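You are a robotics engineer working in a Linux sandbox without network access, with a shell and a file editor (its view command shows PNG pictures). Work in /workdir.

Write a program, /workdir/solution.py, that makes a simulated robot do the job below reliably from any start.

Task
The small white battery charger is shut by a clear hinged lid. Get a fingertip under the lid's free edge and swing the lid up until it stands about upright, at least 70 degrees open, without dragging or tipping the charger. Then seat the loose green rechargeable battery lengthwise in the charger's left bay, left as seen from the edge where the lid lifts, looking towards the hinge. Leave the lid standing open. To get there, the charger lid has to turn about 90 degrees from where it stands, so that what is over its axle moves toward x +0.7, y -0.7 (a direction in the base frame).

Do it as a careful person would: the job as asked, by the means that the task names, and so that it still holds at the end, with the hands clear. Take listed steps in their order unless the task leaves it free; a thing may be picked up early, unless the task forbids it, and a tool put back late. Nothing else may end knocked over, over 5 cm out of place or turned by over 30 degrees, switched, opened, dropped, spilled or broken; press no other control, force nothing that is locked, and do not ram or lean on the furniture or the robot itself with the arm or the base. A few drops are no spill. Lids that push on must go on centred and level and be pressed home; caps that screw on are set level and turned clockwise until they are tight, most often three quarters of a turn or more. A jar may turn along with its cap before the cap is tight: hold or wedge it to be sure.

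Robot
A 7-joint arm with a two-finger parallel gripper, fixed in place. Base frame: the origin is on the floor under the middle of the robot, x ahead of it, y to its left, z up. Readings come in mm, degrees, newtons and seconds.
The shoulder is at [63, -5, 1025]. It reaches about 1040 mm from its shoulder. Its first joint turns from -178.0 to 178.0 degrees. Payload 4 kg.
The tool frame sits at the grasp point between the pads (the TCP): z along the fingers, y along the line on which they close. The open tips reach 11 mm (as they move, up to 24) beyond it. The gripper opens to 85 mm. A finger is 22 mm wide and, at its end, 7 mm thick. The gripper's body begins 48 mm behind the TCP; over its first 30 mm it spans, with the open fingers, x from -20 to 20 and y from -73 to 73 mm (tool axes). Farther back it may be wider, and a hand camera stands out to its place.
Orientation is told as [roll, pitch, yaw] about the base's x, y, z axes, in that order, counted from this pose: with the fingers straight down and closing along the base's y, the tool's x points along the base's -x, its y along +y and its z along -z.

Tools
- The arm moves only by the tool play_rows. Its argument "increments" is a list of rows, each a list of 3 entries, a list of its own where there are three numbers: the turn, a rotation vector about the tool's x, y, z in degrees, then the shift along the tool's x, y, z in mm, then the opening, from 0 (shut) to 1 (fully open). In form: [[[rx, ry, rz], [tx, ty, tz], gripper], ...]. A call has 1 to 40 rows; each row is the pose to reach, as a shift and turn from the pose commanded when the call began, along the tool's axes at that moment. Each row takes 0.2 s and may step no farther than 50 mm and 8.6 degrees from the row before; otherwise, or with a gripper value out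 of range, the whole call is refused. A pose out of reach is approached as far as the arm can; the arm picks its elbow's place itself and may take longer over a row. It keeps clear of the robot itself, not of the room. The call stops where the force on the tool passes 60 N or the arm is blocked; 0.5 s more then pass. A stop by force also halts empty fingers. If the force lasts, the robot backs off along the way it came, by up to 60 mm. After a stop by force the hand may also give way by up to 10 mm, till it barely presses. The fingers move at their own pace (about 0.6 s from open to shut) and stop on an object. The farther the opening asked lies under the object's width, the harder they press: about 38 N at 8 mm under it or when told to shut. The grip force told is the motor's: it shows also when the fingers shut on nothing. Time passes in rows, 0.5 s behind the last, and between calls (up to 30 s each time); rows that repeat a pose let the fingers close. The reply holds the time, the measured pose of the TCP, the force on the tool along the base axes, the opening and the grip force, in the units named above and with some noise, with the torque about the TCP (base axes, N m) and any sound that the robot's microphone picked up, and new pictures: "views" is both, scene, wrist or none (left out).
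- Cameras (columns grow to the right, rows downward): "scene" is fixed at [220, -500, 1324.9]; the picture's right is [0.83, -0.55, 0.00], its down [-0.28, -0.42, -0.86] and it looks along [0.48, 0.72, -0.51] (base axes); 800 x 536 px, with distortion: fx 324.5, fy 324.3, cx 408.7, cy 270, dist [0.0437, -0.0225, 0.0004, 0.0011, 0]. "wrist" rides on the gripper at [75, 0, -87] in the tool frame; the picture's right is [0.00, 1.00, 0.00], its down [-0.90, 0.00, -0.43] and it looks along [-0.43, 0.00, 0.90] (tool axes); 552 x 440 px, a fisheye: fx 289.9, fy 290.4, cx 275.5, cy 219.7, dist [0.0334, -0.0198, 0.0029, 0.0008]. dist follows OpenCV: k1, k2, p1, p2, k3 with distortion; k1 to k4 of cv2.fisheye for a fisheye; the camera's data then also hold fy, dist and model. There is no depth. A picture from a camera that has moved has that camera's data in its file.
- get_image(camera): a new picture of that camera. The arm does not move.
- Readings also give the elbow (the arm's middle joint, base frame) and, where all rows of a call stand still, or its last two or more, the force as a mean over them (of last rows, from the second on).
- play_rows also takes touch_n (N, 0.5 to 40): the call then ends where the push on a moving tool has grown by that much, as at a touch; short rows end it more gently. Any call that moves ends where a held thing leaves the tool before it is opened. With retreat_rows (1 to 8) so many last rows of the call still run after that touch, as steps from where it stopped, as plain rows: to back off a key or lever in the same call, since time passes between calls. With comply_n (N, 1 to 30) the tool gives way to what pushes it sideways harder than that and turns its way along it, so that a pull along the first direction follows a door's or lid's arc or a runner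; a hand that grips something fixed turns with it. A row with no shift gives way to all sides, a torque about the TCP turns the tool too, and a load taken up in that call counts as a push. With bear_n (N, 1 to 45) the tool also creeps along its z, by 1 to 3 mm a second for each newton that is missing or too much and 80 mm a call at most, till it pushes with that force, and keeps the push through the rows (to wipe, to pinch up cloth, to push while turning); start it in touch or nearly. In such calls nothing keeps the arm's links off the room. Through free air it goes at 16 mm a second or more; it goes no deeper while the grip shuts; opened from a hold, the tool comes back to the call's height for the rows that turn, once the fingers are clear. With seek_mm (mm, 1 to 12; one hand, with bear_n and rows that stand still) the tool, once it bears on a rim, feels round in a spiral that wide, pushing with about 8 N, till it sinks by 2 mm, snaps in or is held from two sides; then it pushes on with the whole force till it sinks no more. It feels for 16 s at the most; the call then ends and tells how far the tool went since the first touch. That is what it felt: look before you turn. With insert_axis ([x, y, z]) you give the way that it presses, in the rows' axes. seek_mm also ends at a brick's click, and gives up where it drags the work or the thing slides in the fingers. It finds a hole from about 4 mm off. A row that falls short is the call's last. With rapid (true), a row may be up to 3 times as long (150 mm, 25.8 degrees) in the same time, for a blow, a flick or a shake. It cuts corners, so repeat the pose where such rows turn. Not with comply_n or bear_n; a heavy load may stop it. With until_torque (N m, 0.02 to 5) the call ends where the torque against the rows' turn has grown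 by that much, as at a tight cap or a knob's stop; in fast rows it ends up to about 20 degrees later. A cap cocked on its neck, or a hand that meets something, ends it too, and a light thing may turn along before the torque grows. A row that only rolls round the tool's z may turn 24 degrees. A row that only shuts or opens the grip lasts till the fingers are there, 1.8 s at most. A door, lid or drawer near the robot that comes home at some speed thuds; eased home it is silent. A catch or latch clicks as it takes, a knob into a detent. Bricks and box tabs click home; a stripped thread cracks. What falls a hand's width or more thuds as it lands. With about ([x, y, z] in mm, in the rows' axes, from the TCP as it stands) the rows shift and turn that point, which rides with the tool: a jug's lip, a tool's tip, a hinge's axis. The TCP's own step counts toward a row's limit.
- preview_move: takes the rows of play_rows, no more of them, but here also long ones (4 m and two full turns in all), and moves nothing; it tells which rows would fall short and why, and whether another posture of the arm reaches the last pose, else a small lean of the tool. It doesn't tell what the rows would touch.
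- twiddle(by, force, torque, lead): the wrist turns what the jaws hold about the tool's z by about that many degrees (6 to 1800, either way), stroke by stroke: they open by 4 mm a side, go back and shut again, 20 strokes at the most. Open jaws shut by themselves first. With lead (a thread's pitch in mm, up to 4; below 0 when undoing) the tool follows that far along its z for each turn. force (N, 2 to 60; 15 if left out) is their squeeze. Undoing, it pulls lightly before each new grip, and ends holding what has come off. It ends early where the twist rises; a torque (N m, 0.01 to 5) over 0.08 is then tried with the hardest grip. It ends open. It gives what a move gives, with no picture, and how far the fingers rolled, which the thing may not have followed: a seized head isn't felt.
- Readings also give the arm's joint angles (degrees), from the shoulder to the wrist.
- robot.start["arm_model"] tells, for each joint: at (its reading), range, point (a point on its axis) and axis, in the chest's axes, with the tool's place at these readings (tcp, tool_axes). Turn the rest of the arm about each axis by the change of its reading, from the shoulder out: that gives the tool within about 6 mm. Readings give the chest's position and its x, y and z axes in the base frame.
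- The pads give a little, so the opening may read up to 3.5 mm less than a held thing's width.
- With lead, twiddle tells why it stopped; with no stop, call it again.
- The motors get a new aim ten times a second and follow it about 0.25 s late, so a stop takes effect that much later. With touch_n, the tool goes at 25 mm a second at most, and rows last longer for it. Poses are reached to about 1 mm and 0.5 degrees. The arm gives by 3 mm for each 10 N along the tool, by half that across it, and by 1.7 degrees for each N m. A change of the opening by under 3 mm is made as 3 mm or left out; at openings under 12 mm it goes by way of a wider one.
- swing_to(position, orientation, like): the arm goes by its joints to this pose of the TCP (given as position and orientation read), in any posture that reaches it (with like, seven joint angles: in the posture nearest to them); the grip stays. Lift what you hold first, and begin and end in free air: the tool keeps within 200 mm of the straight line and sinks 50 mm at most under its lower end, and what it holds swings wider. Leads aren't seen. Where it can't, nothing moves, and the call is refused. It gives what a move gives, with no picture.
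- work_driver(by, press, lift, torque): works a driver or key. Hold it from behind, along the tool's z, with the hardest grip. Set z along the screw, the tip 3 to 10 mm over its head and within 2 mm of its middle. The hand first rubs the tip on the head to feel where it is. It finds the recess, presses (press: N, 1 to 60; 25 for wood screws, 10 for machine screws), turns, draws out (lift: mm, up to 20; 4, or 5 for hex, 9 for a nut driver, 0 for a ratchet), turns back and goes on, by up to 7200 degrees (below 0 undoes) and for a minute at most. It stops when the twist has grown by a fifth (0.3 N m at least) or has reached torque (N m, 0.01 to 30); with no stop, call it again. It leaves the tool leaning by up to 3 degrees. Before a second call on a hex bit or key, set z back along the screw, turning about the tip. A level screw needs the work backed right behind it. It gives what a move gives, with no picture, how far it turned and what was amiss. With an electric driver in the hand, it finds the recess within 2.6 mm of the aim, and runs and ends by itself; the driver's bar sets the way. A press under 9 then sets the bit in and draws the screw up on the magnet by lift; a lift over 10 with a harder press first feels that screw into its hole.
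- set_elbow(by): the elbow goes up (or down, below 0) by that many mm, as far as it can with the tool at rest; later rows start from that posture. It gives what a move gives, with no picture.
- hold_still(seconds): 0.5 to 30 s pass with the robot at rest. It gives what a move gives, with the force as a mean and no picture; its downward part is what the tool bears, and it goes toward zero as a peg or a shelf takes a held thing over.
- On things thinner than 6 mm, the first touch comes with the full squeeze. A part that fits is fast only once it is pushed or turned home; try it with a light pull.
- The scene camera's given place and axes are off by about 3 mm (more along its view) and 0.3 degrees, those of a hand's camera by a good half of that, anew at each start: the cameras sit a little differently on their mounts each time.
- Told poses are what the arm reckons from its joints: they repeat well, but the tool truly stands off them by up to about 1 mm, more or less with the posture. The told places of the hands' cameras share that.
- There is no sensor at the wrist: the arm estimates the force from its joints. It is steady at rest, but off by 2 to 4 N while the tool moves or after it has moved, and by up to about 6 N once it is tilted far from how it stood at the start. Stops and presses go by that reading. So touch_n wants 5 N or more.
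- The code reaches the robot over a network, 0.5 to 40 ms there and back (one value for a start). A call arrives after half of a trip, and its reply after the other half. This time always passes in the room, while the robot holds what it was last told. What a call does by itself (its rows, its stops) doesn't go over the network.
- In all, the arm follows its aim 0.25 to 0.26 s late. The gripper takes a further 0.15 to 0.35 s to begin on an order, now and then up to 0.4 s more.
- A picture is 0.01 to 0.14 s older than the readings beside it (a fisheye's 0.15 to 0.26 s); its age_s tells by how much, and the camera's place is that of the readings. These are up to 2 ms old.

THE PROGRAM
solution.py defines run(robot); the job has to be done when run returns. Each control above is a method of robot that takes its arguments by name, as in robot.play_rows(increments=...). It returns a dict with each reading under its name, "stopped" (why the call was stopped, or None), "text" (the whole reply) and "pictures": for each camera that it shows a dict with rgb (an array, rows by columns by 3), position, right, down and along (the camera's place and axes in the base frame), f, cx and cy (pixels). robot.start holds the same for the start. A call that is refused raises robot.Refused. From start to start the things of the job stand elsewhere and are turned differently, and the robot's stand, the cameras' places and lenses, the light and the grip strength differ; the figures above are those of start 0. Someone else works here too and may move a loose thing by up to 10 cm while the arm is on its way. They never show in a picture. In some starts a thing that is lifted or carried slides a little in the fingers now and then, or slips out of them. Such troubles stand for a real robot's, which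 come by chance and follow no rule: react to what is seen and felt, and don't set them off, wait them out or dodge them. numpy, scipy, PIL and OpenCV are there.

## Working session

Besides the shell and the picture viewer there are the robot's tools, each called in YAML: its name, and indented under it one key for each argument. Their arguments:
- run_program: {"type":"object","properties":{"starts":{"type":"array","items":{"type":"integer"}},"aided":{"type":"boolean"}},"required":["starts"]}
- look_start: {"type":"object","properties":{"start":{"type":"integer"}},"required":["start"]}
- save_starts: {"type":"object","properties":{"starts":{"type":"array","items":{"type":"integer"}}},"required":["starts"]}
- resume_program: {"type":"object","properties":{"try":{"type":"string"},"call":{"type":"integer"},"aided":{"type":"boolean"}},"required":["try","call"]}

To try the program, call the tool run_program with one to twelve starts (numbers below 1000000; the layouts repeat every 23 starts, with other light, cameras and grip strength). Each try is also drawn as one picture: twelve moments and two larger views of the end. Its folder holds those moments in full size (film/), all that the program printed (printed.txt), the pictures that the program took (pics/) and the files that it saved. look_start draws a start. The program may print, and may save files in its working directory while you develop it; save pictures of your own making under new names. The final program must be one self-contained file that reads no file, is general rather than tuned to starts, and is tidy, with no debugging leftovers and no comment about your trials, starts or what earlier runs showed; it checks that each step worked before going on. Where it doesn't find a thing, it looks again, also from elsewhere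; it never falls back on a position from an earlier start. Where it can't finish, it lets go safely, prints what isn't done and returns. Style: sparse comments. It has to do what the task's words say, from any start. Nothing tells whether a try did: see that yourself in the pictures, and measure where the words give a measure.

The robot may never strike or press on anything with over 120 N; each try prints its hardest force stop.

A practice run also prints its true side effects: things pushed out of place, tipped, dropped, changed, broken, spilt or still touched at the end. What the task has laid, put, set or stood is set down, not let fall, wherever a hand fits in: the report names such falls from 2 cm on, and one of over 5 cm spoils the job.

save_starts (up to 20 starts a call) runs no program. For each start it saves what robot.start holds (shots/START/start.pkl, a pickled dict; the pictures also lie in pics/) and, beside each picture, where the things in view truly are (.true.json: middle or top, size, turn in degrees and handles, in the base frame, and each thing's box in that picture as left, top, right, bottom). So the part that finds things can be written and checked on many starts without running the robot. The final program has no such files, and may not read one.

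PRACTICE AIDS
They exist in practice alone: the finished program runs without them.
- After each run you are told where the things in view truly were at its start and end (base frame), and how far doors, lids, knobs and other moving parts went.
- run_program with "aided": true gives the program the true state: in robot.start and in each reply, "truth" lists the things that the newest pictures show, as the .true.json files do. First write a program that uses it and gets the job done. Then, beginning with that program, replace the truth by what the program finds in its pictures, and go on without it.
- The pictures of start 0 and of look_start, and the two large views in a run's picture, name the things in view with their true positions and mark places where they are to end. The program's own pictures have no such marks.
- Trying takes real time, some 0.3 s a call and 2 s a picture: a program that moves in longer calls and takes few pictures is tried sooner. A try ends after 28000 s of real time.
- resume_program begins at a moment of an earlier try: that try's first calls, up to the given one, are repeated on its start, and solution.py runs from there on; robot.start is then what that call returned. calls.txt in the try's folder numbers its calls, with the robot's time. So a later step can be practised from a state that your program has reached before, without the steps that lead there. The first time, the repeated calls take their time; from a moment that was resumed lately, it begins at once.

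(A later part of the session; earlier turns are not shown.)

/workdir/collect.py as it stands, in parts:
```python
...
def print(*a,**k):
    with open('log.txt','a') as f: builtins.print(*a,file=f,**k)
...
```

run_program:
  starts: [412,413,414,415,416,417,418,419,420,421,422,423]

```text
start 412: the program ran to its end; ended at 145 s after 79 calls; force stops 0; side effects: none; picture: runs/030_start412/film.png
truly, at the start (base frame, mm): charger lid middle [685.0, -127.0, 772.0], turned to -0.0 degrees (shut 0.0, open 105.0); rechargeable battery middle [651.0, -18.0, 747.0], turned 156.0 degrees; first charger bay top [699.0, -114.0, 754.0], turned -135.0 degrees
truly, at the end (base frame, mm): charger lid middle [715.0, -156.0, 808.0], turned to 96.0 degrees (shut 0.0, open 105.0); rechargeable battery middle [699.0, -115.0, 761.0], turned -45.0 degrees; first charger bay top [700.0, -115.0, 754.0], turned -135.0 degrees; battery charger middle [683.0, -124.0, 754.0], turned -135.0 degrees; charger cord middle [694.0, -245.0, 793.0]; soldering iron middle [841.0, -190.0, 776.0], turned -45.0 degrees; long socket rail switch middle [606.0, -238.0, 784.0], turned to 12.0 degrees (shut -12.0, open 12.0); charger plug middle [659.0, -291.0, 791.0], turned -135.0 degrees; iron cord middle [854.0, -112.0, 748.0]; alkaline battery middle [814.0, 29.0, 751.0], turned -45.0 degrees; iron rest middle [843.0, -192.0, 761.0], turned -135.0 degrees; alkaline battery middle [837.0, 44.0, 751.0], turned -45.0 degrees; fan rotor middle [831.0, -310.0, 820.0], turned to -0.0 degrees (shut 0.0, open 360.0); fan switch middle [798.0, -283.0, 755.0], turned to -12.0 degrees (shut -12.0, open 12.0); fume fan middle [832.0, -314.0, 805.0], turned -170.0 degrees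; blue battery tray middle [852.0, 67.0, 751.0], turned -135.0 degrees
truly, parts that move: charger lid turns from 0 (shut) to 105 (open) degrees: -0 at the start, -0 to 96 on the way, 96 at the end; long socket rail switch turns from -12 (shut) to 12 (open) degrees: 12 at the start, 12 to 12 on the way, 12 at the end; fan switch turns from -12 (shut) to 12 (open) degrees: -12 at the start, -12 to -12 on the way, -12 at the end; fan rotor turns from 0 (shut) to 360 (open) degrees: -0 at the start, -0 to -0 on the way, -0 at the end; test wheel turns from 0 (shut) to 360 (open) degrees: -0 at the start, -0 to -0 on the way, -0 at the end; sprung charger contact slides from 0 (shut) to 3 (open) mm: -0 at the start, -0 to 1.2 on the way, -0 at the end
Done: the battery is seated and the lid stands 96 degrees open.

start 413: the program ran to its end; ended at 290 s after 148 calls; force stops 0; side effects: none; picture: runs/030_start413/film.png
truly, at the start (base frame, mm): charger lid middle [615.0, -127.0, 772.0], turned to -0.0 degrees (shut 0.0, open 105.0); rechargeable battery middle [457.0, 110.0, 747.0], turned -151.0 degrees; first charger bay top [628.0, -114.0, 754.0], turned -135.0 degrees
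truly, at the end (base frame, mm): charger lid middle [644.0, -156.0, 808.0], turned to 96.3 degrees (shut 0.0, open 105.0); rechargeable battery middle [629.0, -115.0, 761.0], turned -45.0 degrees; first charger bay top [628.0, -115.0, 754.0], turned -135.0 degrees; battery charger middle [612.0, -124.0, 754.0], turned -135.0 degrees; charger cord middle [623.0, -245.0, 793.0]; soldering iron middle [771.0, -190.0, 776.0], turned -45.0 degrees; long socket rail switch middle [535.0, -238.0, 784.0], turned to 12.0 degrees (shut -12.0, open 12.0); charger plug middle [588.0, -291.0, 791.0], turned -135.0 degrees; iron cord middle [784.0, -112.0, 748.0]; alkaline battery middle [743.0, 29.0, 751.0], turned -45.0 degrees; iron rest middle [772.0, -192.0, 761.0], turned -135.0 degrees; alkaline battery middle [766.0, 44.0, 751.0], turned -45.0 degrees; fan rotor middle [761.0, -310.0, 820.0], turned to -0.0 degrees (shut 0.0, open 360.0); fan switch middle [727.0, -283.0, 755.0], turned to -12.0 degrees (shut -12.0, open 12.0); fume fan middle [761.0, -314.0, 805.0], turned -170.0 degrees; blue battery tray middle [781.0, 67.0, 751.0], turned -135.0 degrees
truly, parts that move: charger lid turns from 0 (shut) to 105 (open) degrees: -0 at the start, -0 to 96.3 on the way, 96.3 at the end; long socket rail switch turns from -12 (shut) to 12 (open) degrees: 12 at the start, 12 to 12 on the way, 12 at the end; test wheel turns from 0 (shut) to 360 (open) degrees: -0 at the start, -0 to -0 on the way, -0 at the end; fan rotor turns from 0 (shut) to 360 (open) degrees: -0 at the start, -0 to -0 on the way, -0 at the end; fan switch turns from -12 (shut) to 12 (open) degrees: -12 at the start, -12 to -12 on the way, -12 at the end; sprung charger contact slides from 0 (shut) to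 3 (open) mm: -0 at the start, -0 to 1.2 on the way, -0 at the end; tester plunger slides from 0 (shut) to 8 (open) mm: -0 at the start, -0 to -0 on the way, -0 at the end
The battery was not picked up; looking for it again.
The battery slipped out of the fingers.
The battery slipped out of the fingers.
The battery slipped out of the fingers.
Done: the battery is seated and the lid stands 96 degrees open.

start 414: the program ran to its end; ended at 175 s after 83 calls; force stops 0; side effects: none; picture: runs/030_start414/film.png
truly, at the start (base frame, mm): charger lid middle [685.0, -127.0, 772.0], turned to -0.0 degrees (shut 0.0, open 105.0); rechargeable battery middle [701.0, 65.0, 747.0], turned 30.0 degrees; first charger bay top [699.0, -114.0, 754.0], turned -135.0 degrees; long socket rail switch middle [606.0, -238.0, 784.0], turned to 12.0 degrees (shut -12.0, open 12.0); charger plug middle [659.0, -291.0, 791.0], turned -135.0 degrees; battery charger middle [682.0, -124.0, 754.0], turned -135.0 degrees; charger cord middle [694.0, -245.0, 793.0]
truly, at the end (base frame, mm): charger lid middle [715.0, -156.0, 808.0], turned to 97.1 degrees (shut 0.0, open 105.0); rechargeable battery middle [698.0, -116.0, 761.0], turned -45.0 degrees; first charger bay top [699.0, -114.0, 754.0], turned -135.0 degrees; battery charger middle [683.0, -124.0, 754.0], turned -135.0 degrees; charger cord middle [694.0, -245.0, 793.0]; soldering iron middle [841.0, -190.0, 776.0], turned -45.0 degrees; long socket rail switch middle [606.0, -238.0, 784.0], turned to 12.0 degrees (shut -12.0, open 12.0); charger plug middle [659.0, -291.0, 791.0], turned -135.0 degrees; iron cord middle [854.0, -112.0, 748.0]; alkaline battery middle [814.0, 29.0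, 751.0], turned -45.0 degrees; iron rest middle [843.0, -192.0, 761.0], turned -135.0 degrees; alkaline battery middle [837.0, 44.0, 751.0], turned -45.0 degrees; fan rotor middle [831.0, -310.0, 820.0], turned to -0.0 degrees (shut 0.0, open 360.0); fan switch middle [798.0, -283.0, 755.0], turned to -12.0 degrees (shut -12.0, open 12.0); fume fan middle [832.0, -314.0, 805.0], turned -170.0 degrees; blue battery tray middle [852.0, 67.0, 751.0], turned -135.0 degrees
truly, parts that move: charger lid turns from 0 (shut) to 105 (open) degrees: -0 at the start, -0 to 97.1 on the way, 97.1 at the end; long socket rail switch turns from -12 (shut) to 12 (open) degrees: 12 at the start, 12 to 12 on the way, 12 at the end; fan switch turns from -12 (shut) to 12 (open) degrees: -12 at the start, -12 to -12 on the way, -12 at the end; fan rotor turns from 0 (shut) to 360 (open) degrees: -0 at the start, -0 to -0 on the way, -0 at the end; test wheel turns from 0 (shut) to 360 (open) degrees: -0 at the start, -0 to -0 on the way, -0 at the end; sprung charger contact slides from 0 (shut) to 3 (open) mm: -0 at the start, -0 to 1.2 on the way, -0 at the end; tester plunger slides from 0 (shut) to 8 (open) mm: -0 at the start, -0 to -0 on the way, -0 at the end
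Done: the battery is seated and the lid stands 97 degrees open.

start 415: the program ran to its end; ended at 159 s after 81 calls; force stops 0; side effects: none; picture: runs/030_start415/film.png
truly, at the start (base frame, mm): charger lid middle [721.0, -91.0, 772.0], turned to -0.0 degrees (shut 0.0, open 105.0); rechargeable battery middle [588.0, 96.0, 747.0], turned -29.0 degrees; first charger bay top [734.0, -79.0, 754.0], turned -135.0 degrees; long socket rail switch middle [641.0, -203.0, 784.0], turned to 12.0 degrees (shut -12.0, open 12.0); charger plug middle [694.0, -256.0, 791.0], turned -135.0 degrees; fan plug middle [759.0, -321.0, 791.0], turned -135.0 degrees; charger cord middle [729.0, -210.0, 793.0]; fan cord middle [809.0, -321.0, 811.0]
truly, at the end (base frame, mm): charger lid middle [750.0, -120.0, 808.0], turned to 96.1 degrees (shut 0.0, open 105.0); rechargeable battery middle [734.0, -80.0, 761.0], turned -45.0 degrees; first charger bay top [734.0, -79.0, 754.0], turned -135.0 degrees; battery charger middle [718.0, -88.0, 754.0], turned -135.0 degrees; charger cord middle [729.0, -210.0, 793.0]; soldering iron middle [877.0, -155.0, 776.0], turned -45.0 degrees; long socket rail switch middle [641.0, -203.0, 784.0], turned to 12.0 degrees (shut -12.0, open 12.0); charger plug middle [694.0, -256.0, 791.0], turned -135.0 degrees; iron cord middle [890.0, -76.0, 748.0]; alkaline battery middle [849.0, 65.0, 751.0], turned -45.0 degrees; iron rest middle [878.0, -156.0, 761.0], turned -135.0 degrees; alkaline battery middle [873.0, 79.0, 751.0], turned -45.0 degrees; fan rotor middle [867.0, -275.0, 820.0], turned to -0.0 degrees (shut 0.0, open 360.0); fan switch middle [833.0, -248.0, 755.0], turned to -12.0 degrees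 (shut -12.0, open 12.0); fume fan middle [867.0, -278.0, 805.0], turned -170.0 degrees; blue battery tray middle [887.0, 103.0, 751.0], turned -135.0 degrees
truly, parts that move: charger lid turns from 0 (shut) to 105 (open) degrees: -0 at the start, -0 to 96.1 on the way, 96.1 at the end; long socket rail switch turns from -12 (shut) to 12 (open) degrees: 12 at the start, 12 to 12 on the way, 12 at the end; fan switch turns from -12 (shut) to 12 (open) degrees: -12 at the start, -12 to -12 on the way, -12 at the end; fan rotor turns from 0 (shut) to 360 (open) degrees: -0 at the start, -0 to -0 on the way, -0 at the end; sprung charger contact slides from 0 (shut) to 3 (open) mm: -0 at the start, -0 to 1.2 on the way, -0 at the end
Done: the battery is seated and the lid stands 96 degrees open.

start 416: the program ran to its end; ended at 366 s after 202 calls; force stops 0; side effects: none; picture: runs/030_start416/film.png
truly, at the start (base frame, mm): charger lid middle [721.0, -91.0, 772.0], turned to -0.0 degrees (shut 0.0, open 105.0); rechargeable battery middle [737.0, 45.0, 747.0], turned 43.0 degrees; first charger bay top [734.0, -79.0, 754.0], turned -135.0 degrees
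truly, at the end (base frame, mm): charger lid middle [751.0, -122.0, 808.0], turned to 96.1 degrees (shut 0.0, open 105.0); rechargeable battery middle [736.0, -81.0, 761.0], turned -46.0 degrees; first charger bay top [736.0, -80.0, 754.0], turned -136.0 degrees; battery charger middle [720.0, -89.0, 754.0], turned -136.0 degrees; charger cord middle [730.0, -211.0, 793.0]; soldering iron middle [877.0, -155.0, 776.0], turned -45.0 degrees; long socket rail switch middle [641.0, -203.0, 784.0], turned to 12.0 degrees (shut -12.0, open 12.0); charger plug middle [694.0, -256.0, 791.0], turned -135.0 degrees; iron cord middle [890.0, -76.0, 748.0]; alkaline battery middle [849.0, 65.0, 751.0], turned -45.0 degrees; iron rest middle [878.0, -156.0, 761.0], turned -135.0 degrees; alkaline battery middle [873.0, 79.0, 751.0], turned -45.0 degrees; fan rotor middle [867.0, -275.0, 820.0], turned to -0.0 degrees (shut 0.0, open 360.0); fan switch middle [833.0, -248.0, 755.0], turned to -12.0 degrees (shut -12.0, open 12.0); fume fan middle [867.0, -278.0, 805.0], turned -170.0 degrees; blue battery tray middle [887.0, 103.0, 751.0], turned -135.0 degrees
truly, parts that move: charger lid turns from 0 (shut) to 105 (open) degrees: -0 at the start, -0 to 96.1 on the way, 96.1 at the end; long socket rail switch turns from -12 (shut) to 12 (open) degrees: 12 at the start, 12 to 12 on the way, 12 at the end; fan switch turns from -12 (shut) to 12 (open) degrees: -12 at the start, -12 to -12 on the way, -12 at the end; fan rotor turns from 0 (shut) to 360 (open) degrees: -0 at the start, -0 to -0 on the way, -0 at the end; sprung charger contact slides from 0 (shut) to 3 (open) mm: -0 at the start, -0 to 1.2 on the way, -0 at the end; test wheel turns from 0 (shut) to 360 (open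) degrees: -0 at the start, -0 to -0 on the way, -0 at the end; tester plunger slides from 0 (shut) to 8 (open) mm: -0 at the start, -0 to -0 on the way, -0 at the end
The battery slipped out of the fingers.
The battery slipped out of the fingers.
The battery slipped out of the fingers.
The battery slipped out of the fingers.
The battery was not picked up; looking for it again.
The battery slipped out of the fingers.
Done: the battery is seated and the lid stands 96 degrees open.

start 417: the program ran to its end; ended at 296 s after 159 calls; force stops 0; side effects: none; picture: runs/030_start417/film.png
truly, at the start (base frame, mm): charger lid middle [615.0, -127.0, 772.0], turned to -0.0 degrees (shut 0.0, open 105.0); rechargeable battery middle [602.0, 38.0, 747.0], turned 142.0 degrees; first charger bay top [628.0, -114.0, 754.0], turned -135.0 degrees; long socket rail switch middle [535.0, -238.0, 784.0], turned to 12.0 degrees (shut -12.0, open 12.0); charger plug middle [588.0, -291.0, 791.0], turned -135.0 degrees; charger cord middle [623.0, -245.0, 793.0]; fan plug middle [653.0, -356.0, 791.0], turned -135.0 degrees; fan cord middle [703.0, -357.0, 811.0]; battery charger middle [612.0, -124.0, 754.0], turned -135.0 degrees
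truly, at the end (base frame, mm): charger lid middle [644.0, -156.0, 808.0], turned to 96.6 degrees (shut 0.0, open 105.0); rechargeable battery middle [629.0, -115.0, 761.0], turned -45.0 degrees; first charger bay top [629.0, -115.0, 754.0], turned -135.0 degrees; battery charger middle [612.0, -124.0, 754.0], turned -135.0 degrees; charger cord middle [623.0, -245.0, 793.0]; soldering iron middle [771.0, -190.0, 776.0], turned -45.0 degrees; long socket rail switch middle [535.0, -238.0, 784.0], turned to 12.0 degrees (shut -12.0, open 12.0); charger plug middle [588.0, -291.0, 791.0], turned -135.0 degrees; iron cord middle [784.0, -112.0, 748.0]; alkaline battery middle [743.0, 29.0, 751.0], turned -45.0 degrees; iron rest middle [772.0, -192.0, 761.0], turned -135.0 degrees; alkaline battery middle [766.0, 44.0, 751.0], turned -45.0 degrees; fan rotor middle [761.0, -310.0, 820.0], turned to -0.0 degrees (shut 0.0, open 360.0); fan switch middle [727.0, -283.0, 755.0], turned to -12.0 degrees (shut -12.0, open 12.0); fume fan middle [761.0, -314.0, 805.0], turned -170.0 degrees; blue battery tray middle [781.0, 67.0, 751.0], turned -135.0 degrees
truly, parts that move: charger lid turns from 0 (shut) to 105 (open) degrees: -0 at the start, -0 to 96.6 on the way, 96.6 at the end; long socket rail switch turns from -12 (shut) to 12 (open) degrees: 12 at the start, 12 to 12 on the way, 12 at the end; test wheel turns from 0 (shut) to 360 (open) degrees: -0 at the start, -0 to -0 on the way, -0 at the end; fan rotor turns from 0 (shut) to 360 (open) degrees: -0 at the start, -0 to -0 on the way, -0 at the end; fan switch turns from -12 (shut) to 12 (open) degrees: -12 at the start, -12 to -12 on the way, -12 at the end; sprung charger contact slides from 0 (shut) to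 3 (open) mm: -0 at the start, -0 to 1.2 on the way, -0 at the end
The battery slipped out of the fingers.
Done: the battery is seated and the lid stands 97 degrees open.

start 418: the program ran to its end; ended at 176 s after 90 calls; force stops 0; side effects: none; picture: runs/030_start418/film.png
truly, at the start (base frame, mm): charger lid middle [650.0, -162.0, 772.0], turned to -0.0 degrees (shut 0.0, open 105.0); rechargeable battery middle [518.0, 5.0, 747.0], turned -49.0 degrees; first charger bay top [663.0, -150.0, 754.0], turned -135.0 degrees; long socket rail switch middle [570.0, -273.0, 784.0], turned to 12.0 degrees (shut -12.0, open 12.0); charger plug middle [624.0, -327.0, 791.0], turned -135.0 degrees; charger cord middle [658.0, -280.0, 793.0]; battery charger middle [647.0, -159.0, 754.0], turned -135.0 degrees; fan plug middle [689.0, -392.0, 791.0], turned -135.0 degrees
truly, at the end (base frame, mm): charger lid middle [680.0, -192.0, 808.0], turned to 96.5 degrees (shut 0.0, open 105.0); rechargeable battery middle [665.0, -149.0, 761.0], turned -45.0 degrees; first charger bay top [664.0, -150.0, 754.0], turned -135.0 degrees; battery charger middle [648.0, -160.0, 754.0], turned -135.0 degrees; charger cord middle [659.0, -281.0, 793.0]; soldering iron middle [806.0, -226.0, 776.0], turned -45.0 degrees; long socket rail switch middle [570.0, -273.0, 784.0], turned to 12.0 degrees (shut -12.0, open 12.0); charger plug middle [624.0, -327.0, 791.0], turned -135.0 degrees; iron cord middle [819.0, -147.0, 748.0]; alkaline battery middle [779.0, -6.0, 751.0], turned -45.0 degrees; iron rest middle [807.0, -227.0, 761.0], turned -135.0 degrees; alkaline battery middle [802.0, 9.0, 751.0], turned -45.0 degrees; fan rotor middle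 [796.0, -345.0, 820.0], turned to -0.0 degrees (shut 0.0, open 360.0); fan switch middle [763.0, -319.0, 755.0], turned to -12.0 degrees (shut -12.0, open 12.0); fume fan middle [796.0, -349.0, 805.0], turned -170.0 degrees; blue battery tray middle [817.0, 32.0, 751.0], turned -135.0 degrees
truly, parts that move: charger lid turns from 0 (shut) to 105 (open) degrees: -0 at the start, -0 to 96.5 on the way, 96.5 at the end; long socket rail switch turns from -12 (shut) to 12 (open) degrees: 12 at the start, 12 to 12 on the way, 12 at the end; test wheel turns from 0 (shut) to 360 (open) degrees: -0 at the start, -0 to -0 on the way, -0 at the end; fan switch turns from -12 (shut) to 12 (open) degrees: -12 at the start, -12 to -12 on the way, -12 at the end; fan rotor turns from 0 (shut) to 360 (open) degrees: -0 at the start, -0 to -0 on the way, -0 at the end; sprung charger contact slides from 0 (shut) to 3 (open) mm: -0 at the start, -0 to 1.2 on the way, -0 at the end
The battery was not picked up; looking for it again.
Done: the battery is seated and the lid stands 96 degrees open.

start 419: the program ran to its end; ended at 147 s after 81 calls; force stops 0; side effects: none; picture: runs/030_start419/film.png
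truly, at the start (base frame, mm): charger lid middle [685.0, -127.0, 772.0], turned to -0.0 degrees (shut 0.0, open 105.0); rechargeable battery middle [701.0, 4.0, 747.0], turned -105.0 degrees; first charger bay top [699.0, -114.0, 754.0], turned -135.0 degrees; alkaline battery middle [814.0, 29.0, 751.0], turned -45.0 degrees; battery charger middle [682.0, -124.0, 754.0], turned -135.0 degrees; alkaline battery middle [837.0, 44.0, 751.0], turned -45.0 degrees; blue battery tray middle [852.0, 67.0, 751.0], turned -135.0 degrees
truly, at the end (base frame, mm): charger lid middle [715.0, -156.0, 808.0], turned to 95.7 degrees (shut 0.0, open 105.0); rechargeable battery middle [699.0, -116.0, 761.0], turned -45.0 degrees; first charger bay top [700.0, -115.0, 754.0], turned -135.0 degrees; battery charger middle [683.0, -125.0, 754.0], turned -135.0 degrees; charger cord middle [694.0, -246.0, 793.0]; soldering iron middle [841.0, -190.0, 776.0], turned -45.0 degrees; long socket rail switch middle [606.0, -238.0, 784.0], turned to 12.0 degrees (shut -12.0, open 12.0); charger plug middle [659.0, -291.0, 791.0], turned -135.0 degrees; iron cord middle [854.0, -112.0, 748.0]; alkaline battery middle [814.0, 29.0, 751.0], turned -45.0 degrees; iron rest middle [843.0, -192.0, 761.0], turned -135.0 degrees; alkaline battery middle [837.0, 44.0, 751.0], turned -45.0 degrees; fan rotor middle [831.0, -310.0, 820.0], turned to -0.0 degrees (shut 0.0, open 360.0); fan switch middle [798.0, -283.0, 755.0], turned to -12.0 degrees (shut -12.0, open 12.0); fume fan middle [832.0, -314.0, 805.0], turned -170.0 degrees; blue battery tray middle [852.0, 67.0, 751.0], turned -135.0 degrees
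truly, parts that move: charger lid turns from 0 (shut) to 105 (open) degrees: -0 at the start, -0 to 95.7 on the way, 95.7 at the end; long socket rail switch turns from -12 (shut) to 12 (open) degrees: 12 at the start, 12 to 12 on the way, 12 at the end; fan switch turns from -12 (shut) to 12 (open) degrees: -12 at the start, -12 to -12 on the way, -12 at the end; fan rotor turns from 0 (shut) to 360 (open) degrees: -0 at the start, -0 to -0 on the way, -0 at the end; test wheel turns from 0 (shut) to 360 (open) degrees: -0 at the start, -0 to -0 on the way, -0 at the end; sprung charger contact slides from 0 (shut) to 3 (open) mm: -0 at the start, -0 to 1.2 on the way, -0 at the end
Done: the battery is seated and the lid stands 96 degrees open.

start 420: the program ran to its end; ended at 175 s after 83 calls; force stops 0; side effects: none; picture: runs/030_start420/film.png
truly, at the start (base frame, mm): charger lid middle [685.0, -127.0, 772.0], turned to -0.0 degrees (shut 0.0, open 105.0); rechargeable battery middle [564.0, 59.0, 747.0], turned 28.0 degrees; first charger bay top [699.0, -114.0, 754.0], turned -135.0 degrees; long socket rail switch middle [606.0, -238.0, 784.0], turned to 12.0 degrees (shut -12.0, open 12.0); charger plug middle [659.0, -291.0, 791.0], turned -135.0 degrees
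truly, at the end (base frame, mm): charger lid middle [715.0, -157.0, 808.0], turned to 96.9 degrees (shut 0.0, open 105.0); rechargeable battery middle [699.0, -115.0, 761.0], turned -45.0 degrees; first charger bay top [699.0, -115.0, 754.0], turned -135.0 degrees; battery charger middle [683.0, -124.0, 754.0], turned -135.0 degrees; charger cord middle [694.0, -246.0, 793.0]; soldering iron middle [841.0, -190.0, 776.0], turned -45.0 degrees; long socket rail switch middle [606.0, -238.0, 784.0], turned to 12.0 degrees (shut -12.0, open 12.0); charger plug middle [659.0, -291.0, 791.0], turned -135.0 degrees; iron cord middle [854.0, -112.0, 748.0]; alkaline battery middle [814.0, 29.0, 751.0], turned -45.0 degrees; iron rest middle [843.0, -192.0, 761.0], turned -135.0 degrees; alkaline battery middle [837.0, 44.0, 751.0], turned -45.0 degrees; fan rotor middle [831.0, -310.0, 820.0], turned to -0.0 degrees (shut 0.0, open 360.0); fan switch middle [798.0, -283.0, 755.0], turned to -12.0 degrees (shut -12.0, open 12.0); fume fan middle [832.0, -314.0, 805.0], turned -170.0 degrees; blue battery tray middle [852.0, 67.0, 751.0], turned -135.0 degrees
truly, parts that move: charger lid turns from 0 (shut) to 105 (open) degrees: -0 at the start, -0 to 96.9 on the way, 96.9 at the end; long socket rail switch turns from -12 (shut) to 12 (open) degrees: 12 at the start, 12 to 12 on the way, 12 at the end; fan switch turns from -12 (shut) to 12 (open) degrees: -12 at the start, -12 to -12 on the way, -12 at the end; fan rotor turns from 0 (shut) to 360 (open) degrees: -0 at the start, -0 to -0 on the way, -0 at the end; test wheel turns from 0 (shut) to 360 (open) degrees: -0 at the start, -0 to -0 on the way, -0 at the end; sprung charger contact slides from 0 (shut) to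 3 (open) mm: -0 at the start, -0 to 1.2 on the way, -0 at the end
Done: the battery is seated and the lid stands 97 degrees open.

start 421: the program ran to its end; ended at 206 s after 105 calls; force stops 0; side effects: none; picture: runs/030_start421/film.png
truly, at the start (base frame, mm): charger lid middle [685.0, -127.0, 772.0], turned to -0.0 degrees (shut 0.0, open 105.0); rechargeable battery middle [583.0, 57.0, 747.0], turned 64.0 degrees; first charger bay top [699.0, -114.0, 754.0], turned -135.0 degrees; long socket rail switch middle [606.0, -238.0, 784.0], turned to 12.0 degrees (shut -12.0, open 12.0); battery charger middle [682.0, -124.0, 754.0], turned -135.0 degrees; charger cord middle [694.0, -245.0, 793.0]; charger plug middle [659.0, -291.0, 791.0], turned -135.0 degrees; alkaline battery middle [814.0, 29.0, 751.0], turned -45.0 degrees; soldering iron middle [841.0, -190.0, 776.0], turned -45.0 degrees; alkaline battery middle [837.0, 44.0, 751.0], turned -45.0 degrees; iron cord middle [854.0, -112.0, 748.0]; fan plug middle [724.0, -356.0, 791.0], turned -135.0 degrees; iron rest middle [843.0, -192.0, 761.0], turned -135.0 degrees; blue battery tray middle [852.0, 67.0, 751.0], turned -135.0 degrees; fan switch middle [798.0, -283.0, 755.0], turned to -12.0 degrees (shut -12.0, open 12.0); fan cord middle [774.0, -357.0, 811.0]
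truly, at the end (base frame, mm): charger lid middle [715.0, -156.0, 808.0], turned to 96.3 degrees (shut 0.0, open 105.0); rechargeable battery middle [699.0, -115.0, 761.0], turned -45.0 degrees; first charger bay top [699.0, -115.0, 754.0], turned -135.0 degrees; battery charger middle [683.0, -124.0, 754.0], turned -135.0 degrees; charger cord middle [694.0, -245.0, 793.0]; soldering iron middle [841.0, -190.0, 776.0], turned -45.0 degrees; long socket rail switch middle [606.0, -238.0, 784.0], turned to 12.0 degrees (shut -12.0, open 12.0); charger plug middle [659.0, -291.0, 791.0], turned -135.0 degrees; iron cord middle [854.0, -112.0, 748.0]; alkaline battery middle [814.0, 29.0, 751.0], turned -45.0 degrees; iron rest middle [843.0, -192.0, 761.0], turned -135.0 degrees; alkaline battery middle [837.0, 44.0, 751.0], turned -45.0 degrees; fan rotor middle [831.0, -310.0, 820.0], turned to -0.0 degrees (shut 0.0, open 360.0); fan switch middle [798.0, -283.0, 755.0], turned to -12.0 degrees (shut -12.0, open 12.0); fume fan middle [832.0, -314.0, 805.0], turned -170.0 degrees; blue battery tray middle [852.0, 67.0, 751.0], turned -135.0 degrees
truly, parts that move: charger lid turns from 0 (shut) to 105 (open) degrees: -0 at the start, -0 to 96.3 on the way, 96.3 at the end; long socket rail switch turns from -12 (shut) to 12 (open) degrees: 12 at the start, 12 to 12 on the way, 12 at the end; fan switch turns from -12 (shut) to 12 (open) degrees: -12 at the start, -12 to -12 on the way, -12 at the end; fan rotor turns from 0 (shut) to 360 (open) degrees: -0 at the start, -0 to -0 on the way, -0 at the end; test wheel turns from 0 (shut) to 360 (open) degrees: -0 at the start, -0 to -0 on the way, -0 at the end; sprung charger contact slides from 0 (shut) to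 3 (open) mm: -0 at the start, -0 to 1.2 on the way, -0 at the end; temperature dial turns from 0 (shut) to 270 (open) degrees: 0 at the start, 0 to 0 on the way, 0 at the end
The battery slipped out of the fingers.
Done: the battery is seated and the lid stands 96 degrees open.

start 422: the program ran to its end; ended at 163 s after 81 calls; force stops 0; side effects: none; picture: runs/030_start422/film.png
truly, at the start (base frame, mm): charger lid middle [650.0, -162.0, 772.0], turned to -0.0 degrees (shut 0.0, open 105.0); rechargeable battery middle [512.0, 50.0, 747.0], turned -111.0 degrees; first charger bay top [663.0, -150.0, 754.0], turned -135.0 degrees; long socket rail switch middle [570.0, -273.0, 784.0], turned to 12.0 degrees (shut -12.0, open 12.0); charger plug middle [624.0, -327.0, 791.0], turned -135.0 degrees; charger cord middle [658.0, -280.0, 793.0]; fan plug middle [689.0, -392.0, 791.0], turned -135.0 degrees; battery charger middle [647.0, -159.0, 754.0], turned -135.0 degrees; fan cord middle [738.0, -392.0, 811.0]
truly, at the end (base frame, mm): charger lid middle [679.0, -191.0, 808.0], turned to 96.6 degrees (shut 0.0, open 105.0); rechargeable battery middle [664.0, -149.0, 761.0], turned -45.0 degrees; first charger bay top [664.0, -150.0, 754.0], turned -135.0 degrees; battery charger middle [647.0, -159.0, 754.0], turned -135.0 degrees; charger cord middle [658.0, -280.0, 793.0]; soldering iron middle [806.0, -226.0, 776.0], turned -45.0 degrees; long socket rail switch middle [570.0, -273.0, 784.0], turned to 12.0 degrees (shut -12.0, open 12.0); charger plug middle [624.0, -327.0, 791.0], turned -135.0 degrees; iron cord middle [819.0, -147.0, 748.0]; alkaline battery middle [779.0, -6.0, 751.0], turned -45.0 degrees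; iron rest middle [807.0, -227.0, 761.0], turned -135.0 degrees; alkaline battery middle [802.0, 9.0, 751.0], turned -45.0 degrees; fan rotor middle [796.0, -345.0, 820.0], turned to -0.0 degrees (shut 0.0, open 360.0); fan switch middle [763.0, -319.0, 755.0], turned to -12.0 degrees (shut -12.0, open 12.0); fume fan middle [796.0, -349.0, 805.0], turned -170.0 degrees; blue battery tray middle [817.0, 32.0, 751.0], turned -135.0 degrees
truly, parts that move: charger lid turns from 0 (shut) to 105 (open) degrees: -0 at the start, -0 to 96.6 on the way, 96.6 at the end; long socket rail switch turns from -12 (shut) to 12 (open) degrees: 12 at the start, 12 to 12 on the way, 12 at the end; test wheel turns from 0 (shut) to 360 (open) degrees: -0 at the start, -0 to -0 on the way, -0 at the end; fan rotor turns from 0 (shut) to 360 (open) degrees: -0 at the start, -0 to -0 on the way, -0 at the end; fan switch turns from -12 (shut) to 12 (open) degrees: -12 at the start, -12 to -12 on the way, -12 at the end; sprung charger contact slides from 0 (shut) to 3 (open) mm: -0 at the start, -0 to 1.2 on the way, -0 at the end
Done: the battery is seated and the lid stands 96 degrees open.

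start 423: the program ran to its end; ended at 180 s after 91 calls; force stops 0; side effects: none; picture: runs/030_start423/film.png
truly, at the start (base frame, mm): charger lid middle [721.0, -91.0, 772.0], turned to -0.0 degrees (shut 0.0, open 105.0); rechargeable battery middle [699.0, 21.0, 747.0], turned -126.0 degrees; first charger bay top [734.0, -79.0, 754.0], turned -135.0 degrees; long socket rail switch middle [641.0, -203.0, 784.0], turned to 12.0 degrees (shut -12.0, open 12.0); charger plug middle [694.0, -256.0, 791.0], turned -135.0 degrees; charger cord middle [729.0, -210.0, 793.0]; fan plug middle [759.0, -321.0, 791.0], turned -135.0 degrees
truly, at the end (base frame, mm): charger lid middle [750.0, -121.0, 808.0], turned to 96.6 degrees (shut 0.0, open 105.0); rechargeable battery middle [734.0, -79.0, 761.0], turned -45.0 degrees; first charger bay top [734.0, -79.0, 754.0], turned -135.0 degrees; battery charger middle [718.0, -88.0, 754.0], turned -135.0 degrees; charger cord middle [729.0, -210.0, 793.0]; soldering iron middle [877.0, -155.0, 776.0], turned -45.0 degrees; long socket rail switch middle [641.0, -203.0, 784.0], turned to 12.0 degrees (shut -12.0, open 12.0); charger plug middle [694.0, -256.0, 791.0], turned -135.0 degrees; iron cord middle [890.0, -76.0, 748.0]; alkaline battery middle [849.0, 65.0, 751.0], turned -45.0 degrees; iron rest middle [878.0, -156.0, 761.0], turned -135.0 degrees; alkaline battery middle [873.0, 79.0, 751.0], turned -45.0 degrees; fan rotor middle [867.0, -275.0, 820.0], turned to -0.0 degrees (shut 0.0, open 360.0); fan switch middle [833.0, -248.0, 755.0], turned to -12.0 degrees (shut -12.0, open 12.0); fume fan middle [867.0, -278.0, 805.0], turned -170.0 degrees; blue battery tray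 middle [887.0, 103.0, 751.0], turned -135.0 degrees
truly, parts that move: charger lid turns from 0 (shut) to 105 (open) degrees: -0 at the start, -0 to 96.6 on the way, 96.6 at the end; long socket rail switch turns from -12 (shut) to 12 (open) degrees: 12 at the start, 12 to 12 on the way, 12 at the end; fan switch turns from -12 (shut) to 12 (open) degrees: -12 at the start, -12 to -12 on the way, -12 at the end; fan rotor turns from 0 (shut) to 360 (open) degrees: -0 at the start, -0 to -0 on the way, -0 at the end; sprung charger contact slides from 0 (shut) to 3 (open) mm: -0 at the start, -0 to 1.2 on the way, -0 at the end; test wheel turns from 0 (shut) to 360 (open) degrees: -0 at the start, -0 to -0 on the way, -0 at the end
The battery was not picked up; looking for it again.
Done: the battery is seated and the lid stands 96 degrees open.
```

View /workdir/runs/030_start416/film.png

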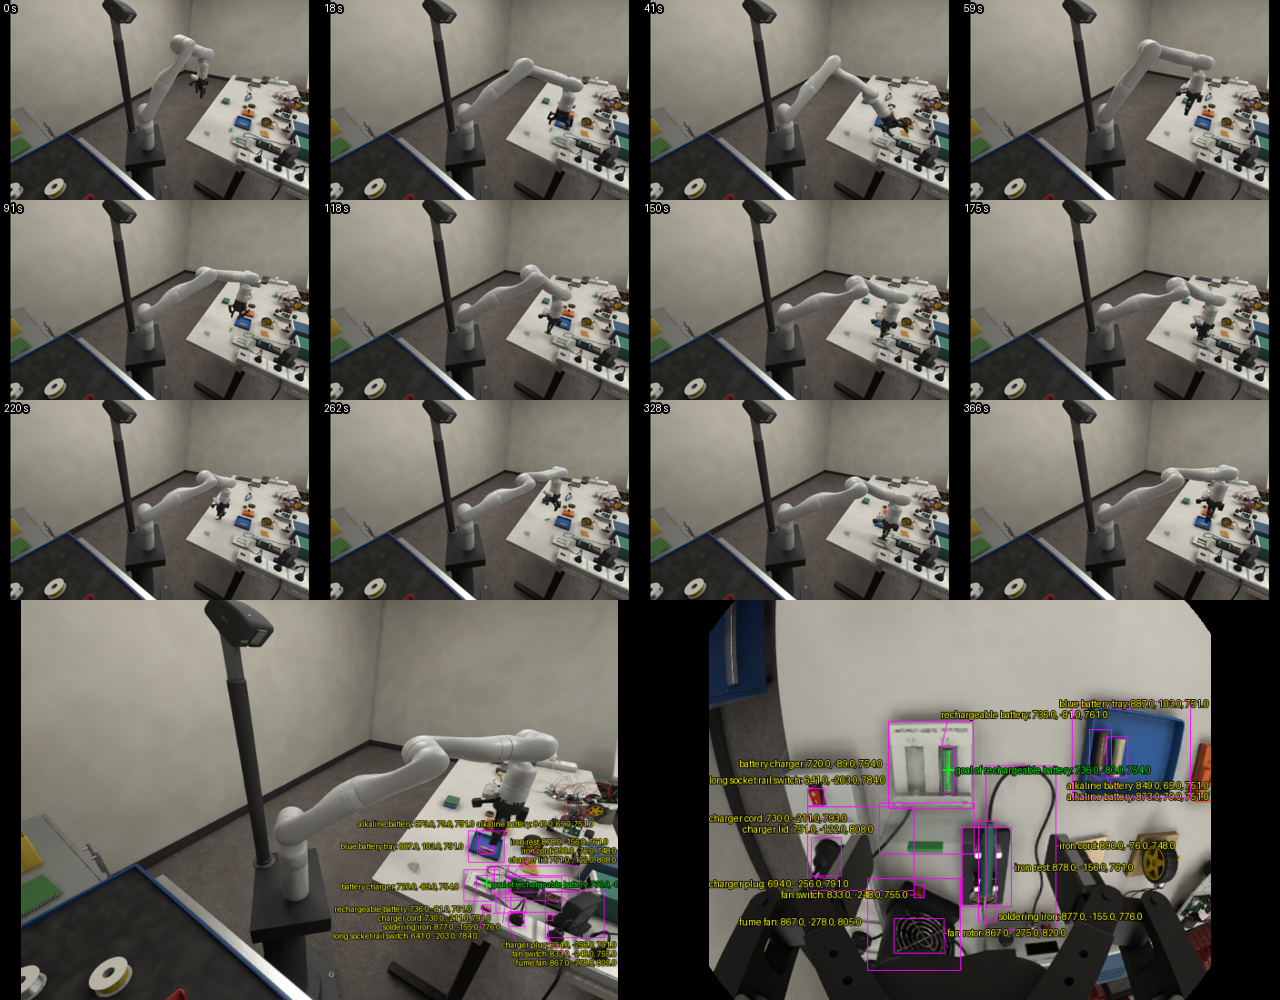

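```bash
cd /workdir && ls runs/030_start416/pics | wc -l; ls runs/030_start416/pics | head -100 | tr '\n' ' '; cat mont.py
```

```text
116
000_scene.json 000_scene.png 000_wrist.json 000_wrist.png 003_wrist.json 003_wrist.png 006_wrist.json 006_wrist.png 008_wrist.json 008_wrist.png 011_wrist.json 011_wrist.png 017_wrist.json 017_wrist.png 020_wrist.json 020_wrist.png 022_wrist.json 022_wrist.png 026_wrist.json 026_wrist.png 036_wrist.json 036_wrist.png 039_wrist.json 039_wrist.png 042_wrist.json 042_wrist.png 045_wrist.json 045_wrist.png 047_wrist.json 047_wrist.png 050_wrist.json 050_wrist.png 057_wrist.json 057_wrist.png 063_wrist.json 063_wrist.png 068_wrist.json 068_wrist.png 076_wrist.json 076_wrist.png 083_wrist.json 083_wrist.png 085_wrist.json 085_wrist.png 087_wrist.json 087_wrist.png 090_wrist.json 090_wrist.png 096_wrist.json 096_wrist.png 104_wrist.json 104_wrist.png 107_wrist.json 107_wrist.png 109_wrist.json 109_wrist.png 111_wrist.json 111_wrist.png 116_wrist.json 116_wrist.png 125_wrist.json 125_wrist.png 128_wrist.json 128_wrist.png 130_wrist.json 130_wrist.png 132_wrist.json 132_wrist.png 137_wrist.json 137_wrist.png 142_wrist.json 142_wrist.png 147_wrist.json 147_wrist.png 155_wrist.json 155_wrist.png 157_wrist.json 157_wrist.png 159_wrist.json 159_wrist.png 161_wrist.json 161_wrist.png 166_wrist.json 166_wrist.png 170_wrist.json 170_wrist.png 172_wrist.json 172_wrist.png 177_wrist.json 177_wrist.png 186_wrist.json 186_wrist.png 188_wrist.json 188_wrist.png 190_wrist.json 190_wrist.png 192_wrist.json 192_wrist.png 197_wrist.json 197_wrist.png import sys,glob,cv2,numpy as np
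rows=[]
for spec in sys.argv[1:]:
    d,idx=spec.split(':'); F=sorted(glob.glob(f'runs/{d}/pics/*wrist.*g'))
    ims=[]
    for i in map(int,idx.split(',')):
        im=cv2.resize(cv2.imread(F[i]),(276,220),interpolation=cv2.INTER_AREA); cv2.putText(im,f'{d[-3:]}:{i}',(3,16),0,0.55,(0,0,255),2); ims.append(im)
    rows.append(np.hstack(ims))
cv2.imwrite('m.png',np.vstack(rows))
```

```bash
cd /workdir && python3 mont.py 030_start416:11,12,13,14,15 030_start416:16,17,18,19,20 030_start416:21,22,23,24,25 030_start416:26,27,28,29,30 030_start416:31,32,33,34,35 && cp m.png m2.png && python3 mont.py 030_start416:36,37,38,39,40 030_start416:41,42,43,44,45 030_start416:46,47,48,49,50 && python3 - <<'E'
import json,glob,numpy as np
for i,f in enumerate(sorted(glob.glob('/workdir/runs/030_start416/pics/*wrist.json'))):
    d=json.load(open(f)); print(i,f[-14:-11],np.round(d['position']),end=' | ')
E
```

```text
0 000 [ 424.  217. 1087.] | 1 003 [ 538.   26. 1086.] | 2 006 [ 595.   81. 1087.] | 3 008 [619. -56. 950.] | 4 011 [682.   8. 950.] | 5 017 [678.   6. 892.] | 6 020 [711.  40. 892.] | 7 022 [712.  23. 875.] | 8 026 [721.  15. 882.] | 9 036 [632. -46. 953.] | 10 039 [674.  -4. 952.] | 11 042 [ 540.   26. 1088.] | 12 045 [ 594.   81. 1086.] | 13 047 [660.  76. 953.] | 14 050 [702. 120. 952.] | 15 057 [679.  -5. 888.] | 16 063 [791.  96. 889.] | 17 068 [680.  -5. 878.] | 18 076 [613.  40. 885.] | 19 083 [632. -46. 953.] | 20 085 [675.  -3. 953.] | 21 087 [632. -46. 953.] | 22 090 [675.  -4. 952.] | 23 096 [655. -41. 899.] | 24 104 [632. -46. 953.] | 25 107 [674.  -4. 952.] | 26 109 [632. -46. 953.] | 27 111 [674.  -4. 953.] | 28 116 [640. -65. 899.] | 29 125 [633. -46. 952.] | 30 128 [674.  -4. 953.] | 31 130 [577.  32. 953.] | 32 132 [620.  76. 953.] | 33 137 [636. 195. 889.]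 | 34 142 [784. 177. 889.] | 35 147 [634. 195. 879.] | 36 155 [632. -46. 952.] | 37 157 [675.  -3. 952.] | 38 159 [637. 218. 954.] | 39 161 [678. 260. 952.] | 40 166 [636. 151. 890.] | 41 170 [637. 185. 953.] | 42 172 [679. 227. 953.] | 43 177 [702. 156. 870.] | 44 186 [632. -46. 953.] | 45 188 [674.  -3. 953.] | 46 190 [562.  47. 952.] | 47 192 [605.  91. 953.] | 48 197 [582.  76. 889.] | 49 201 [674. -42. 889.] | 50 206 [582.  76. 878.] | 51 211 [613.  41. 885.] | 52 214 [680. -26. 889.] | 53 223 [631. -47. 953.] | 54 225 [675.  -4. 953.] | 55 235 [633. -47. 952.] | 56 237 [677.  -4. 953.] | 
```

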